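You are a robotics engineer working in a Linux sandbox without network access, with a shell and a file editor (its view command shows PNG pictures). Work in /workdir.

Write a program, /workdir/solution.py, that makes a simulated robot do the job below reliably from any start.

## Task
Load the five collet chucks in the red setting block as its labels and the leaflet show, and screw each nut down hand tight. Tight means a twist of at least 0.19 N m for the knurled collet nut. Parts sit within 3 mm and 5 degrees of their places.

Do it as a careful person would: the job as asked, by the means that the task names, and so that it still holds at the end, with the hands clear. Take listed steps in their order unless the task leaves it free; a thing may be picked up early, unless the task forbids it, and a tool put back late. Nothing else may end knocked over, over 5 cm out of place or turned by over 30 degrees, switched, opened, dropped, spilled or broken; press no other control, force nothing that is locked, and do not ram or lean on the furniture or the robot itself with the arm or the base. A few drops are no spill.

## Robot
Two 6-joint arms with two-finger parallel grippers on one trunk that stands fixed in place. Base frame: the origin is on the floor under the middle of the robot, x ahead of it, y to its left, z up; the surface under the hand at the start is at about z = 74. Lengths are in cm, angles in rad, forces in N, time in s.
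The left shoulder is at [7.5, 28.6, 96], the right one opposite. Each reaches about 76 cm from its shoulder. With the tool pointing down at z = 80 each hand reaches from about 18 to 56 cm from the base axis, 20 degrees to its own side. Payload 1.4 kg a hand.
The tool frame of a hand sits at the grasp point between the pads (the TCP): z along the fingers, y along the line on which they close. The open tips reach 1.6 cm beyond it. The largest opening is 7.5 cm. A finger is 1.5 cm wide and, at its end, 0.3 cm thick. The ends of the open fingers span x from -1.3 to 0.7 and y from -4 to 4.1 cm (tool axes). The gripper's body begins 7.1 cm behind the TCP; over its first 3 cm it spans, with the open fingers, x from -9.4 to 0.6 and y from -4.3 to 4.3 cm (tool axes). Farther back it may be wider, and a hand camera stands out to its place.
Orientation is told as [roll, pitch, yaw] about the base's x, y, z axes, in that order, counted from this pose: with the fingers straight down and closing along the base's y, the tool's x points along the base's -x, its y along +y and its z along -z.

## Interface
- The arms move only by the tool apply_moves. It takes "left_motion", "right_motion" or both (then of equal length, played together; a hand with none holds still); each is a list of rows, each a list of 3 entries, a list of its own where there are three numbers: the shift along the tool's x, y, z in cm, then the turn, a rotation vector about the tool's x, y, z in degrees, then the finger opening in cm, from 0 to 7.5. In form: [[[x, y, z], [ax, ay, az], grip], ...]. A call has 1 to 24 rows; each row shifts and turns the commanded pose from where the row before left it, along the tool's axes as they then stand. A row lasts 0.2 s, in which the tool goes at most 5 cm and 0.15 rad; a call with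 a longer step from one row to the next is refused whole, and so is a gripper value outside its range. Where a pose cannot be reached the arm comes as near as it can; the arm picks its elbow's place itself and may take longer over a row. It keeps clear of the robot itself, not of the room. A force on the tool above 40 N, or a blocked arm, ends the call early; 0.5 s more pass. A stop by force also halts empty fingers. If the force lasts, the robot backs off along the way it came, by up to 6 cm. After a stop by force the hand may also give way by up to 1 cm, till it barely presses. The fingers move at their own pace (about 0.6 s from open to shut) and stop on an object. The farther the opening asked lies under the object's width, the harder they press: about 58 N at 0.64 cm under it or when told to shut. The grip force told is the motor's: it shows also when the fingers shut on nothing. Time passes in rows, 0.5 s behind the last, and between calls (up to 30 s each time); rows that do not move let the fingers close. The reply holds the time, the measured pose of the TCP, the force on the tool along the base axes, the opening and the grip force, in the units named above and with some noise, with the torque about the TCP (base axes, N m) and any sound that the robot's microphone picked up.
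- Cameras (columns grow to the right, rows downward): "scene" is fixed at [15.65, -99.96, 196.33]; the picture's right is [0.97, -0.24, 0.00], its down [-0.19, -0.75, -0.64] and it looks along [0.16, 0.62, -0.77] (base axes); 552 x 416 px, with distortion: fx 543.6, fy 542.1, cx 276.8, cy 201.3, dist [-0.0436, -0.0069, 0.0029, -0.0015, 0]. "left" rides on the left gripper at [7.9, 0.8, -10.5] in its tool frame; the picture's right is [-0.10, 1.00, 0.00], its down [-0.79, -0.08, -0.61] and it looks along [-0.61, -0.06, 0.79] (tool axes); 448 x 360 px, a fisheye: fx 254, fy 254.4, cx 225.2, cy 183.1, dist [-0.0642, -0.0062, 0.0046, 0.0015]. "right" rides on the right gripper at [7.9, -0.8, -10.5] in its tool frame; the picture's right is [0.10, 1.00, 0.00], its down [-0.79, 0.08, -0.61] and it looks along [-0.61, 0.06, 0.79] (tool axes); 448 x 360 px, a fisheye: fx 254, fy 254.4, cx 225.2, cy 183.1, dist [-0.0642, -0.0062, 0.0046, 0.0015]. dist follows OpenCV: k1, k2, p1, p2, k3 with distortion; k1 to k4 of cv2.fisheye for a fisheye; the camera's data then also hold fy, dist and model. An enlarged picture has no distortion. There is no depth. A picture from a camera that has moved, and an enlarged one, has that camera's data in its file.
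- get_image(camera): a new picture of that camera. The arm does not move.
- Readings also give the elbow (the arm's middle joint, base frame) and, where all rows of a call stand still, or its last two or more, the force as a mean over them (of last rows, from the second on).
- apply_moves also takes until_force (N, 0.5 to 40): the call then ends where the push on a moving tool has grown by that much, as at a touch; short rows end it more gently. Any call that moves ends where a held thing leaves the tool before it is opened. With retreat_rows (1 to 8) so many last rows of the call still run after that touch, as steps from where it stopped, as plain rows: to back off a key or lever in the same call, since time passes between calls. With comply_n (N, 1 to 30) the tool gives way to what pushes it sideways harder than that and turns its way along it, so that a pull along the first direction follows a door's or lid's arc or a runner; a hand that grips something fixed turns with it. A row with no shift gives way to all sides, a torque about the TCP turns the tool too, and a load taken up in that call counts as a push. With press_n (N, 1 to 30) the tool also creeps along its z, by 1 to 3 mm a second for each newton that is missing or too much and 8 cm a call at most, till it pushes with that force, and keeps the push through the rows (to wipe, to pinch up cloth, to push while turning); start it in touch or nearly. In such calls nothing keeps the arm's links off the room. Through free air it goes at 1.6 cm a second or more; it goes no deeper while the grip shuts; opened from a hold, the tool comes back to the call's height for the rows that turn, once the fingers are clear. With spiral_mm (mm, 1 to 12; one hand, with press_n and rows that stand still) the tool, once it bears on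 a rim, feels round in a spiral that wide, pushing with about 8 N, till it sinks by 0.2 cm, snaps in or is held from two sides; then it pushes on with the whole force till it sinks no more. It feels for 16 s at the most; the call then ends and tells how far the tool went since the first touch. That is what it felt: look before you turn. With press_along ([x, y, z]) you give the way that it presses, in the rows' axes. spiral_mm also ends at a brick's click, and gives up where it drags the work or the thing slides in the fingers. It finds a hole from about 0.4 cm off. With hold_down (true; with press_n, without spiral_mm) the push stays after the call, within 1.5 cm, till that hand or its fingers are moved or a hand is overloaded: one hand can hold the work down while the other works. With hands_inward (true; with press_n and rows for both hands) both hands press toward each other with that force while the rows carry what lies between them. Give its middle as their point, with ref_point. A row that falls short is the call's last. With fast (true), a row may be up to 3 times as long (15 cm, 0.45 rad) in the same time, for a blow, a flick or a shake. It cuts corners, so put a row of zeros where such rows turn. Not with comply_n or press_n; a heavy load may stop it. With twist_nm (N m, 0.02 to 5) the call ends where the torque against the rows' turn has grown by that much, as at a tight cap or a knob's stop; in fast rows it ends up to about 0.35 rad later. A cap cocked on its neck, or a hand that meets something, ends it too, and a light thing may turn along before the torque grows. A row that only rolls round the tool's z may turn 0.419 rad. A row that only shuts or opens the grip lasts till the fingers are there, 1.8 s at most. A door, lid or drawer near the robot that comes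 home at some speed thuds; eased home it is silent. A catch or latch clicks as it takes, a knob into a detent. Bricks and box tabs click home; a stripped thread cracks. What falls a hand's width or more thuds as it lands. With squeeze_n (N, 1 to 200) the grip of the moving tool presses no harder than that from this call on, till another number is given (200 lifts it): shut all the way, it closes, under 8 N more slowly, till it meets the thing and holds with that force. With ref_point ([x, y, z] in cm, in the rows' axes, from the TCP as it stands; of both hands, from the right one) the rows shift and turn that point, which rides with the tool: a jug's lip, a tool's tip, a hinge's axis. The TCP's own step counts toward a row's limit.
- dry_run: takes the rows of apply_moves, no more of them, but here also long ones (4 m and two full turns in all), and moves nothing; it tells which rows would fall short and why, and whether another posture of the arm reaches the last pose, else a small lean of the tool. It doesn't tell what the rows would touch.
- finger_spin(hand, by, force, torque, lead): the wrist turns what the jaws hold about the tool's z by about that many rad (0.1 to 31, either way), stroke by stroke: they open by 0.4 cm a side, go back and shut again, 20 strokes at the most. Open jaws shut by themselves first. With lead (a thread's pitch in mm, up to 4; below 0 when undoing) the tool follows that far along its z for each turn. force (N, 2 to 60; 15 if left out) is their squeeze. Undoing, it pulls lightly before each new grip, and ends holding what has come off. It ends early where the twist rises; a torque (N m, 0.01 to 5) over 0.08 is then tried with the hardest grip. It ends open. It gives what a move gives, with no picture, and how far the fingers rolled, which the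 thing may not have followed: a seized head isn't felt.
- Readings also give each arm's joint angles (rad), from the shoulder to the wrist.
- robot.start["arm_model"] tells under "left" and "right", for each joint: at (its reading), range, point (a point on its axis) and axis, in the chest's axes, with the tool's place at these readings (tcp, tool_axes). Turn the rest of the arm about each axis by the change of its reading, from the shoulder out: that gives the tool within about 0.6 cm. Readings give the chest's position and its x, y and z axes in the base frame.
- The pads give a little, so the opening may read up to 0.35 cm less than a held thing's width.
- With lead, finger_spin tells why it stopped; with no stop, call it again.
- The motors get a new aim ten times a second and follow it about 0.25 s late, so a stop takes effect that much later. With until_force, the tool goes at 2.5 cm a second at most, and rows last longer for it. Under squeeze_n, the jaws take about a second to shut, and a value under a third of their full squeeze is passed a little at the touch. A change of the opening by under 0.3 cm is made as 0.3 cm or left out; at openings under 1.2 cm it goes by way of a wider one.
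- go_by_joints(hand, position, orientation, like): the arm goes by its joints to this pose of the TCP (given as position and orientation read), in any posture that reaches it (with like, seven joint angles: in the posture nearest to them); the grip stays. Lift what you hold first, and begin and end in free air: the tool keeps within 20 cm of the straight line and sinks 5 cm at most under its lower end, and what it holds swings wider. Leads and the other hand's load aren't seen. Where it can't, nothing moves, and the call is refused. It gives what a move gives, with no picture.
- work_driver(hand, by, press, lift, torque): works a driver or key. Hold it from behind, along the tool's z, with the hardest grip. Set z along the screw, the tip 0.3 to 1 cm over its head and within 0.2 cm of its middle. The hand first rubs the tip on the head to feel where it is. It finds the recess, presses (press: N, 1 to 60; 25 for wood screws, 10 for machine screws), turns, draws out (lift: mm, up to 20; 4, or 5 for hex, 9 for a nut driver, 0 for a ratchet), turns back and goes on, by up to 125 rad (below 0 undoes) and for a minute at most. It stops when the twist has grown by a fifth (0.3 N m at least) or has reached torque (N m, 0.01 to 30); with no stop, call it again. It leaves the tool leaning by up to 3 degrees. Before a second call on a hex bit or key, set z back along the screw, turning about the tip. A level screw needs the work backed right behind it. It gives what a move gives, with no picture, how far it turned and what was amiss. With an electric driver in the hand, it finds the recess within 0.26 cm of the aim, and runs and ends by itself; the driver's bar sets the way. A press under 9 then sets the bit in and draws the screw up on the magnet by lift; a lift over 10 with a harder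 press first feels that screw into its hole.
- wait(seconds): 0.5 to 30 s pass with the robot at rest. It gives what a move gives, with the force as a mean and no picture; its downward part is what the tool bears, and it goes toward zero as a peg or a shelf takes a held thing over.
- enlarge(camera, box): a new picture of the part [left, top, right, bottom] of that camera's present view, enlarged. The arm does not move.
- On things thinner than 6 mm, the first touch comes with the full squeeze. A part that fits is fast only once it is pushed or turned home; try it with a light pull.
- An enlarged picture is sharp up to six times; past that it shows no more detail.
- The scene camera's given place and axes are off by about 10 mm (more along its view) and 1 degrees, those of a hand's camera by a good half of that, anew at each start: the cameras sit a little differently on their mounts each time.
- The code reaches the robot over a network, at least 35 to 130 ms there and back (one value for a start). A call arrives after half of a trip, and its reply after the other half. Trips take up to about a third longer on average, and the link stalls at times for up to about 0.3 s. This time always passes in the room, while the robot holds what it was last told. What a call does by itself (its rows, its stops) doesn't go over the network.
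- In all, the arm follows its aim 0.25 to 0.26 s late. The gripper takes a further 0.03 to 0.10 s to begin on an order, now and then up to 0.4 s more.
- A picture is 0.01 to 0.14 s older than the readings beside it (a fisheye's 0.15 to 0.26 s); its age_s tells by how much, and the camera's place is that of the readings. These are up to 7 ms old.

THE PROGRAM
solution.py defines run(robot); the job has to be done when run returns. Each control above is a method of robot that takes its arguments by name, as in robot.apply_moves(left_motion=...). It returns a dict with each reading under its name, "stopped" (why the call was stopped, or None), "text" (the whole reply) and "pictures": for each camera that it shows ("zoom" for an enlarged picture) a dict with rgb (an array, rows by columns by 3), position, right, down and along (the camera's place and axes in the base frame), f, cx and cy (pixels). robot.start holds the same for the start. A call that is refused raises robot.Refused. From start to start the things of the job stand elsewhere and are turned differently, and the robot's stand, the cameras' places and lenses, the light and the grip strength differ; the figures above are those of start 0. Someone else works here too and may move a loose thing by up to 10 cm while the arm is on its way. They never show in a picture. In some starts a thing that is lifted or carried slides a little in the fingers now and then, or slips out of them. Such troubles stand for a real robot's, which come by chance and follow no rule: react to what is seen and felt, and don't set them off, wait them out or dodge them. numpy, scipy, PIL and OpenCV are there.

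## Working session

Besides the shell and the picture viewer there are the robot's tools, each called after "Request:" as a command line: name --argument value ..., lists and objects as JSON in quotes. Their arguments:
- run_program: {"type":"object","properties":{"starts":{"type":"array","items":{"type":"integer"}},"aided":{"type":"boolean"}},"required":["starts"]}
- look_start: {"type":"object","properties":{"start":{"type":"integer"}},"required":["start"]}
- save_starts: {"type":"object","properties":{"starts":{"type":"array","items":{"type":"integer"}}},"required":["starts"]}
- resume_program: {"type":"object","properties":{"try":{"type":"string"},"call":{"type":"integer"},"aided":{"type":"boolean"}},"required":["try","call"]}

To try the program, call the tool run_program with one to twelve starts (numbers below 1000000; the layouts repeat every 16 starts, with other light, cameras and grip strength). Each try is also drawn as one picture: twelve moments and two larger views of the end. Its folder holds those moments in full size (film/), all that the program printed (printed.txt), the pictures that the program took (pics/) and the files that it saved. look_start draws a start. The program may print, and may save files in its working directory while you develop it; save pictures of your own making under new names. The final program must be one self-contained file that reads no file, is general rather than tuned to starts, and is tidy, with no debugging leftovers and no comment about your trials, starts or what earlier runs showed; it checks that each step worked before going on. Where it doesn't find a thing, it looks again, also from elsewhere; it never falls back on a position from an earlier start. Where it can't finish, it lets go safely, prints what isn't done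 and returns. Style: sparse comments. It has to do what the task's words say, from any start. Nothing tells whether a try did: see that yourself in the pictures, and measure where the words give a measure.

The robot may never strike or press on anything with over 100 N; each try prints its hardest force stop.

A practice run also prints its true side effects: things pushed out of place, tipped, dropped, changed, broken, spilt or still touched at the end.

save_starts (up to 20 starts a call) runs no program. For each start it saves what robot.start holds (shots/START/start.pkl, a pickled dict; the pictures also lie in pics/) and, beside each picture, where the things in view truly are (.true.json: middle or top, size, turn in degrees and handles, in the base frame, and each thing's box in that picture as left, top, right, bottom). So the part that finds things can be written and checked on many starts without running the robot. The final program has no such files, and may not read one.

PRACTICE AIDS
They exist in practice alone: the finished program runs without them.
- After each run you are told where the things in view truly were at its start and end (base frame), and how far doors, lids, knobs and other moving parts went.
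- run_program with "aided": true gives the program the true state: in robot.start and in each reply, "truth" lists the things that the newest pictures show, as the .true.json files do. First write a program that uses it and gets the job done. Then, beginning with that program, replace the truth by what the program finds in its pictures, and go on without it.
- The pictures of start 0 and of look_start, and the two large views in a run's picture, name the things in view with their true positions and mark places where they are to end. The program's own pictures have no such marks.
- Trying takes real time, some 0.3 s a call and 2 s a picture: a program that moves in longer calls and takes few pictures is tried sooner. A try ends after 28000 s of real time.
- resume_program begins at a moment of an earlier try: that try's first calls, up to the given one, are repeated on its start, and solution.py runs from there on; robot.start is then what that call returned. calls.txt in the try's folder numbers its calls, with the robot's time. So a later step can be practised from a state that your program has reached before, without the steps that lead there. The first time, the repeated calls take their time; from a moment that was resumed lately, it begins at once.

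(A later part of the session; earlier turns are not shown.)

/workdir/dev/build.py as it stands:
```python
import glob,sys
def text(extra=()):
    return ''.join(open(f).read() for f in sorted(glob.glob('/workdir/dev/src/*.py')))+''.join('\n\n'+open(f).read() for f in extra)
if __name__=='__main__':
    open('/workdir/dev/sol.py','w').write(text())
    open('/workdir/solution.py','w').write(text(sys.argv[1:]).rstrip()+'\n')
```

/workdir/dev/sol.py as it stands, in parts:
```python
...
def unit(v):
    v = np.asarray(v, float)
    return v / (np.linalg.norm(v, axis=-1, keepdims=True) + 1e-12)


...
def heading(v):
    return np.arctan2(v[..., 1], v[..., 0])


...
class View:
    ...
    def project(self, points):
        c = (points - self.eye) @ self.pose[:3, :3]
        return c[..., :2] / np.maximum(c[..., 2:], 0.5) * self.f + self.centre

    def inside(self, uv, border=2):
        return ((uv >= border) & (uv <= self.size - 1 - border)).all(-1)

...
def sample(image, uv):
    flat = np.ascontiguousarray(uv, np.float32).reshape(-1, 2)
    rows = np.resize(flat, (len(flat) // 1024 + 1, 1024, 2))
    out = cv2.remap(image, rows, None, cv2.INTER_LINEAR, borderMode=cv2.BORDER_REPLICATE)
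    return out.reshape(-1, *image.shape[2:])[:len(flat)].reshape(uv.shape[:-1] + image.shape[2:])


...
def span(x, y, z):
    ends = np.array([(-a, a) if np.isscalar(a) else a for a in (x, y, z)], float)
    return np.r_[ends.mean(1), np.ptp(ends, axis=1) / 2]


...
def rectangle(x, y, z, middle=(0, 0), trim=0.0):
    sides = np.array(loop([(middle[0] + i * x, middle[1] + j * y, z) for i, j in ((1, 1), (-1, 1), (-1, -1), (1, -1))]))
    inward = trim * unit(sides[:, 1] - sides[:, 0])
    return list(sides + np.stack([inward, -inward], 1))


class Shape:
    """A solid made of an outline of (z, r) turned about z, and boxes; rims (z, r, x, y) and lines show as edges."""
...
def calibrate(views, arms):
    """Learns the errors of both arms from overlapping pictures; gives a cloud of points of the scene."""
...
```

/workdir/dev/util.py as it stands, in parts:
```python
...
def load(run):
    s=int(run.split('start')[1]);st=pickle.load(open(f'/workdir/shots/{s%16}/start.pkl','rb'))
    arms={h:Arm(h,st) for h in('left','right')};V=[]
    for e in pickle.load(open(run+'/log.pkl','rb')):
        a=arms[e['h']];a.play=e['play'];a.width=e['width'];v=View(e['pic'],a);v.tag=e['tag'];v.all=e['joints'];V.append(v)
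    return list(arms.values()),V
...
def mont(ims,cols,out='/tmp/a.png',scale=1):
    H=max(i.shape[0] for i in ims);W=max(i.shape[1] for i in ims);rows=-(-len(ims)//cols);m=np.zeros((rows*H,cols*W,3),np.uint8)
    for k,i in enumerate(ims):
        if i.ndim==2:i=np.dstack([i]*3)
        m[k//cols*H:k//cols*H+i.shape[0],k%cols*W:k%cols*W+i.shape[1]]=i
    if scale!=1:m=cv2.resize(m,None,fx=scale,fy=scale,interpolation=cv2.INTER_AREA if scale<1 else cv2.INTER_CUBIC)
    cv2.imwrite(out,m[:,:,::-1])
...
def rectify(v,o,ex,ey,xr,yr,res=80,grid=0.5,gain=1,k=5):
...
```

View /tmp/a.png

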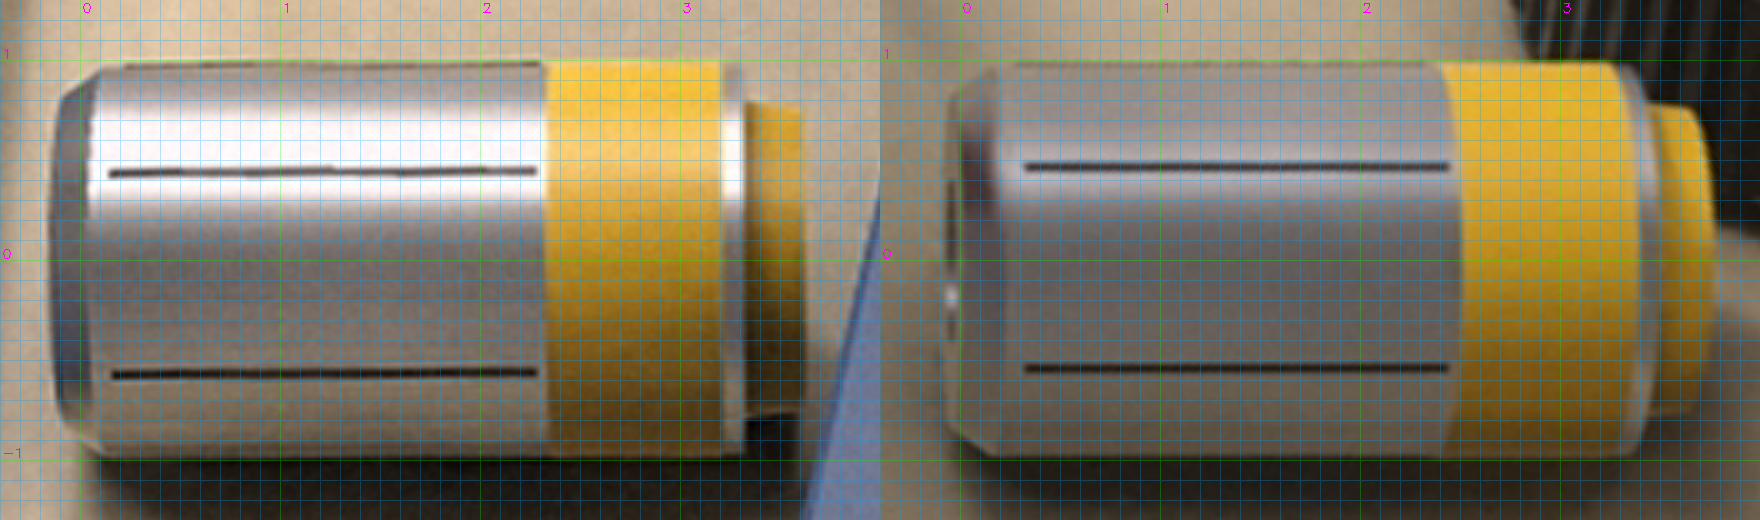

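```bash
cd /workdir/dev; cat > src/24_parts.py <<'E'
# ---------------------------------------------------------------- the things of the job

BENCH = 74.0
SIZES = (6, 8, 9, 10, 12)
COLOURS = {6: "red", 8: "yellow", 9: "green", 10: "blue", 12: "white"}
SIGNS = list(itertools.product((-1, 1), repeat=2))

SLOTS = [((s * 2.15, t * 0.8, a), (s * 2.15, t * 0.8, b)) for s, t in SIGNS for a, b in ((7.15, 7.85), (8.65, 9.0))]
SLOTS += [((s * 1.63, t * 0.8, z), (s * 2.15, t * 0.8, z)) for s, t in SIGNS for z in (7.1, 9.1)]
SLOTS += [((s * 1.63, -0.8, 9.1), (s * 1.63, 0.8, 9.1)) for s in (-1, 1)]
CHUCK = Shape(
    [(0, 0.3), (0.2, 0.55), (0.55, 0.55), (0.7, 0.35), (1.85, 0.35), (1.85, 0.82), (2.25, 0.82), (2.25, 0.89), (7.1, 1.6),
     (7.1, 2.3), (7.9, 2.3), (8.13, 1.9), (8.4, 1.9), (8.62, 2.3), (9.1, 2.3), (9.1, 1.33), (11.3, 1.33), (11.3, 1.38),
     (12.4, 1.38), (12.53, 1.25), (12.53, 1.1), (12.42, 1.0), (9.8, 1.0)],
    cuts=[span(x, 0.8, (7, 9.2)) for x in ((1.63, 3), (-3, -1.63))], lines=SLOTS,
    rims=[(0.1, 0.45), (1.85, 0.82), (2.25, 0.89), (7.1, 1.6), (7.12, 2.3), (9.04, 2.3), (10.3, 1.33), (12.42, 1.0), (12.42, 1.38)])
NUT = Shape([(0, 1.75), (1.98, 1.75), (2.22, 1.54), (2.22, 0.82), (1.85, 0.82), (1.85, 1.42), (0, 1.42), (0, 1.75)],
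            rims=[(0.05, 1.75), (0, 1.42), (1.98, 1.75), (2.22, 1.54), (2.22, 0.82)])


def collet_shape(bore):
    return Shape([(0, 0.8), (0.2, 0.975), (3.35, 0.975), (3.35, 0.77), (3.66, 0.77), (3.66, bore + 0.08), (3.57, bore), (0, bore), (0, 0.8)],
                 rims=[(0, bore), (0, 0.8), (0.2, 0.975), (2.41, 0.975), (3.27, 0.975), (3.35, 0.77), (3.65, 0.77), (3.57, bore)])


def cutter_shape(radius, shank, length, point):
    return Shape([(0, radius - 0.06), (0.06, radius), (shank, radius), (length - point, radius), (length, 0.01)],
                 rims=[(0.04, radius), (shank, radius), (length - point / 2, radius * (0.5 if point else 0.85))],
                 flanks=[((0.1, radius), (shank, radius)), ((shank, radius * 0.93), (length - point, radius * 0.93))])


COLLETS = {size: collet_shape(size / 20 + 0.025) for size in SIZES}
CUTTERS = {6: cutter_shape(0.3, 4.1, 9.3, 0.2), 8: cutter_shape(0.4, 4.4, 7.2, 0), 9: cutter_shape(0.45, 6.5, 10.5, 0),
           10: cutter_shape(0.5, 5.0, 8.0, 0.5), 12: cutter_shape(0.6, 4.7, 8.3, 0)}

POCKETS = [(0, y) for y in (12.8, 6.4, 0, -6.4, -12.8)]
KEYS = [(s * 2.35, y) for _, y in POCKETS for s in (-1, 1)]
BLOCK = Shape(
    boxes=[span(3.2, 16.5, (3.65, 7.65)), span(2.9, 16.4, (0.8, 3.65)), span(4, 19.4, (0, 0.8))]
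    + [span(0.6, 0.75, (7.65, 8.5)) + [x, y, 0, 0, 0, 0] for x, y in KEYS]
    + [span(0.6, 0.6, (0.8, 1.4)) + [s * 2.4, t * 18.2, 0, 0, 0, 0] for s, t in SIGNS],
    rims=[(7.65, 1.62, x, y) for x, y in POCKETS],
    lines=rectangle(3.2, 16.5, 7.62, trim=0.4) + rectangle(4, 19.4, 0.8, trim=0.2) + [((-3.2, -16, 7.4), (-3.2, 16, 7.4))]
    + [line for key in KEYS for line in rectangle(0.6, 0.65, 8.5, key, 0.1)])
RACK_HOLES = [(-3.5, -7), (-3.5, 0), (-3.5, 7), (3.5, -3.5), (3.5, 3.5)]
RACK = Shape(boxes=[span(7, 10.8, (0, 7.8))], rims=[(7.8, 1.65, x, y) for x, y in RACK_HOLES], lines=rectangle(7, 10.8, 7.8, trim=0.4))
STAND_HOLES = [(0, y) for y in (8, 4, 0, -4, -8)]
STAND = Shape(boxes=[span(2, 10, (0, 2.6))], lines=rectangle(2, 10, 2.6, trim=0.4) + rectangle(2, 10, 0.1, trim=0.4))
PEGS = [(0, y) for y in (9.2, 4.6, 0, -4.6, -9.2)]
STRIP = Shape(boxes=[span(2.2, 11.5, (0, 0.8))] + [span(0.2, 0.2, (0.8, 2.1)) + [x, y, 0, 0, 0, 0] for x, y in PEGS],
              lines=rectangle(2.2, 11.5, 0.8, trim=0.3))


E
python3 build.py x_geo.py; cat > prep.py <<'E'
from util import *
import sys
for s in (0,4,6,7,8,9,11,13):
    arms,W=load(f'/workdir/runs/005_start{s}');S=[v for v in W if v.tag=='survey'];c=calibrate(S,arms)
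    pickle.dump((arms,S,c),open(f'/tmp/cal{s}.pkl','wb'))
    c=c[(c[:,0]>55)&(c[:,2]>76)];rng=np.random.default_rng(0);best=(0,)
    for k in range(500):
        p=c[rng.choice(len(c),3,replace=False)];n=unit(np.cross(p[1]-p[0],p[2]-p[0]));m=abs((c-p[0])@n)<.5
        if m.sum()>best[0] and .2<abs(n[2])<.8:best=(m.sum(),n*np.sign(n[2]),p[0],m)
    m,n,p,mm=best;q=c[mm];side=unit(np.cross(Z,n));up=np.cross(n,side);foot=q.mean(0)-up*(q[:,2].mean()-74)/up[2]
    print(s,m,len(c),'tilt',np.degrees(np.arcsin(n[2])).round(1),'yaw',np.degrees(heading(-n)).round(),foot,np.ptp(q@side).round(1),q[:,2].max().round(1))
E
python3 prep.py; cat > g2.py <<'E'
from util import *
ims=[]
for s in (4,6,7,8,9,11):
    arms,S,c=pickle.load(open(f'/tmp/cal{s}.pkl','rb'));ims.append(rectify(S,np.array([0,0,75.]),-Y,X,(-70,70),(10,85),6.5,100))
mont(ims,2)
E
python3 g2.py
```

```text
0 87 121 tilt 30.7 yaw 8.0 [68.38 -5.09 74.  ] 40.5 98.5
4 99 160 tilt 30.2 yaw 16.0 [68.87  1.18 74.  ] 77.2 98.1
6 74 107 tilt 29.8 yaw -9.0 [72.97  6.52 74.  ] 40.8 99.4
7 83 129 tilt 29.3 yaw 2.0 [75.61 10.13 74.  ] 40.8 99.9
8 111 173 tilt 30.4 yaw 6.0 [72.16  6.18 74.  ] 41.0 123.4
9 84 111 tilt 30.6 yaw 2.0 [73.85 -3.4  74.  ] 40.7 99.0
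11 230 240 tilt 30.4 yaw 2.0 [ 52.7  -13.53  74.  ] 41.2 97.8
13 120 128 tilt 30.1 yaw 1.0 [62.02  5.53 74.  ] 40.8 99.6
```

View /tmp/a.png

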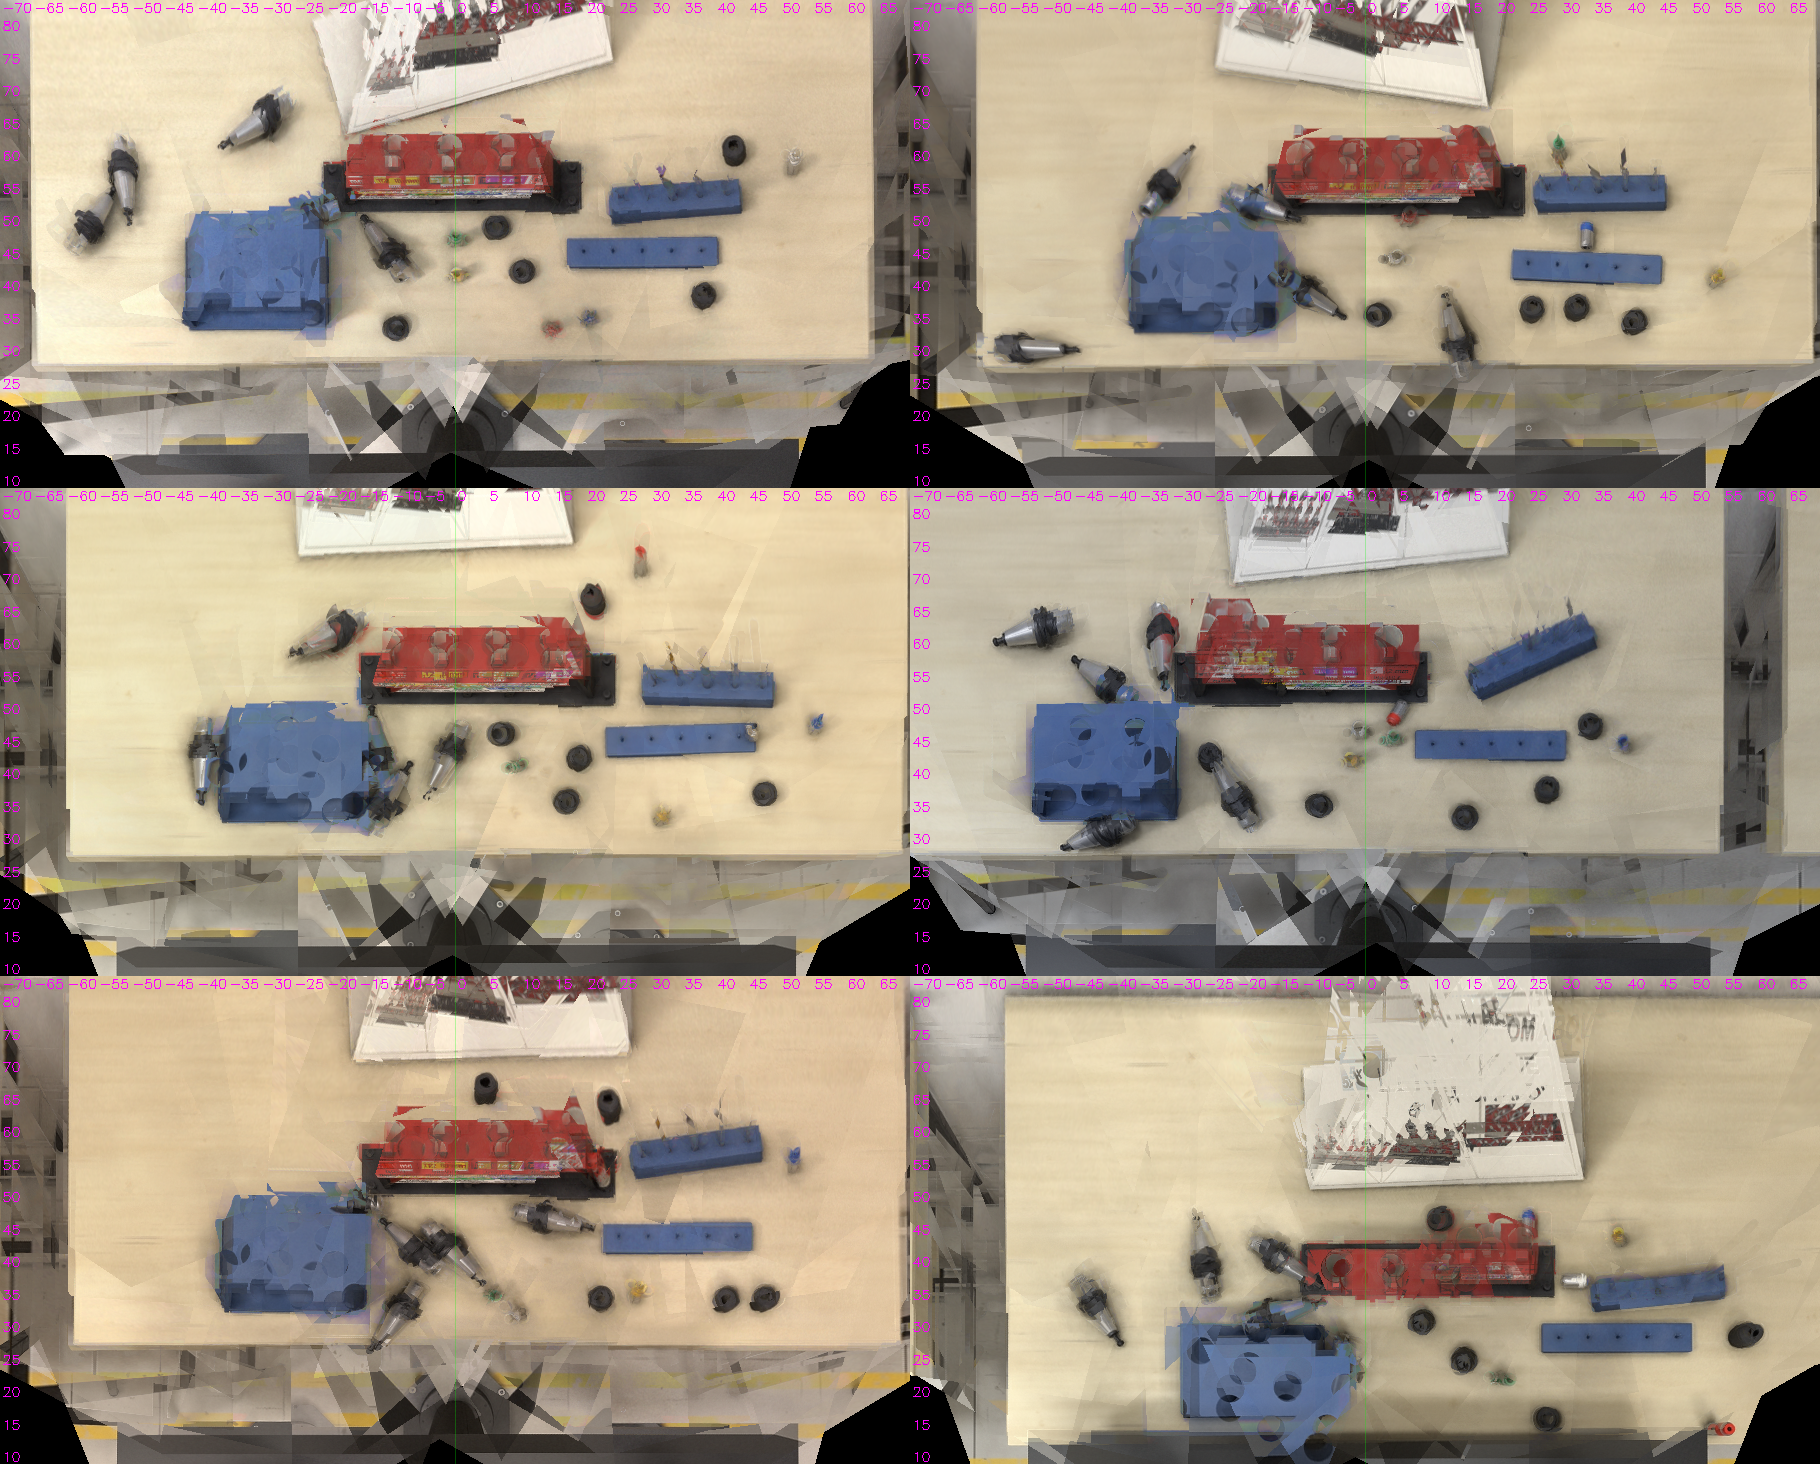

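```bash
cd /workdir/dev; cat > g2.py <<'E'
from util import *
def nm(v):
    G=np.stack(np.meshgrid(np.arange(30,70,2.),np.arange(-55,55,2.),[74.]),-1).reshape(-1,3);uv=v.project(G);uv=uv[v.inside(uv)&(uv[:,1]<300)&((G-v.eye)@v.pose[:3,2]>3)]
    c=sample(v.rgb,uv).astype(float);c=c[(c[:,1]>=np.percentile(c[:,1],45))&(c[:,0]>c[:,2]*1.08)];return np.median(c,0)
ims=[]
for s in (0,4,6,7,8,9,11,13):
    arms,S,c=pickle.load(open(f'/tmp/cal{s}.pkl','rb'));im=np.full((440,440,3),255,np.uint8)
    W=[]
    for v in S:
        w=nm(v);W.append(w);px=v.rgb[:300:5,::5].reshape(-1,3).astype(float);L=np.log((px+12)/(w+12))
        u=np.int32(np.c_[220+(L[:,0]-L[:,1])*150,220-(L[:,2]-L[:,1])*200]).clip(0,439);im[u[:,1],u[:,0]]=px
    for g in (-1,-.5,0,.5,1): cv2.line(im,(int(220+g*150),0),(int(220+g*150),439),(150,150,150));cv2.line(im,(0,int(220-g*200)),(439,int(220-g*200)),(150,150,150))
    ims.append(im);W=np.array(W);print(s,W[0::2].mean(0),W[1::2].mean(0),W.min(0),W.max(0))
mont(ims,4)
E
python3 g2.py
```

```text
0 [232.92 212.58 177.92] [213.83 190.75 159.54] [194. 172. 146.] [255. 238. 200.]
4 [223.58 210.29 180.42] [217.42 196.25 164.83] [193.5 175.5 148. ] [254. 251. 215.]
6 [205.17 189.25 159.58] [210.04 193.17 159.5 ] [172.5 159.  136. ] [241. 224. 189.]
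7 [220.29 207.38 169.21] [232.38 211.   171.25] [195.5 181.  148.5] [252. 231. 189.]
8 [179.25 172.33 154.75] [180.   172.17 153.25] [159. 153. 137.] [191. 183. 165.]
9 [215.   190.54 152.88] [215.17 188.75 155.83] [183. 158. 131.] [243. 217. 174.]
11 [225.83 211.   176.58] [198.75 184.08 153.17] [190. 176. 144.] [251.5 235.  197. ]
13 [206.67 201.42 183.96] [217.25 192.33 165.92] [174. 170. 150.] [243.  238.  216.5]
```

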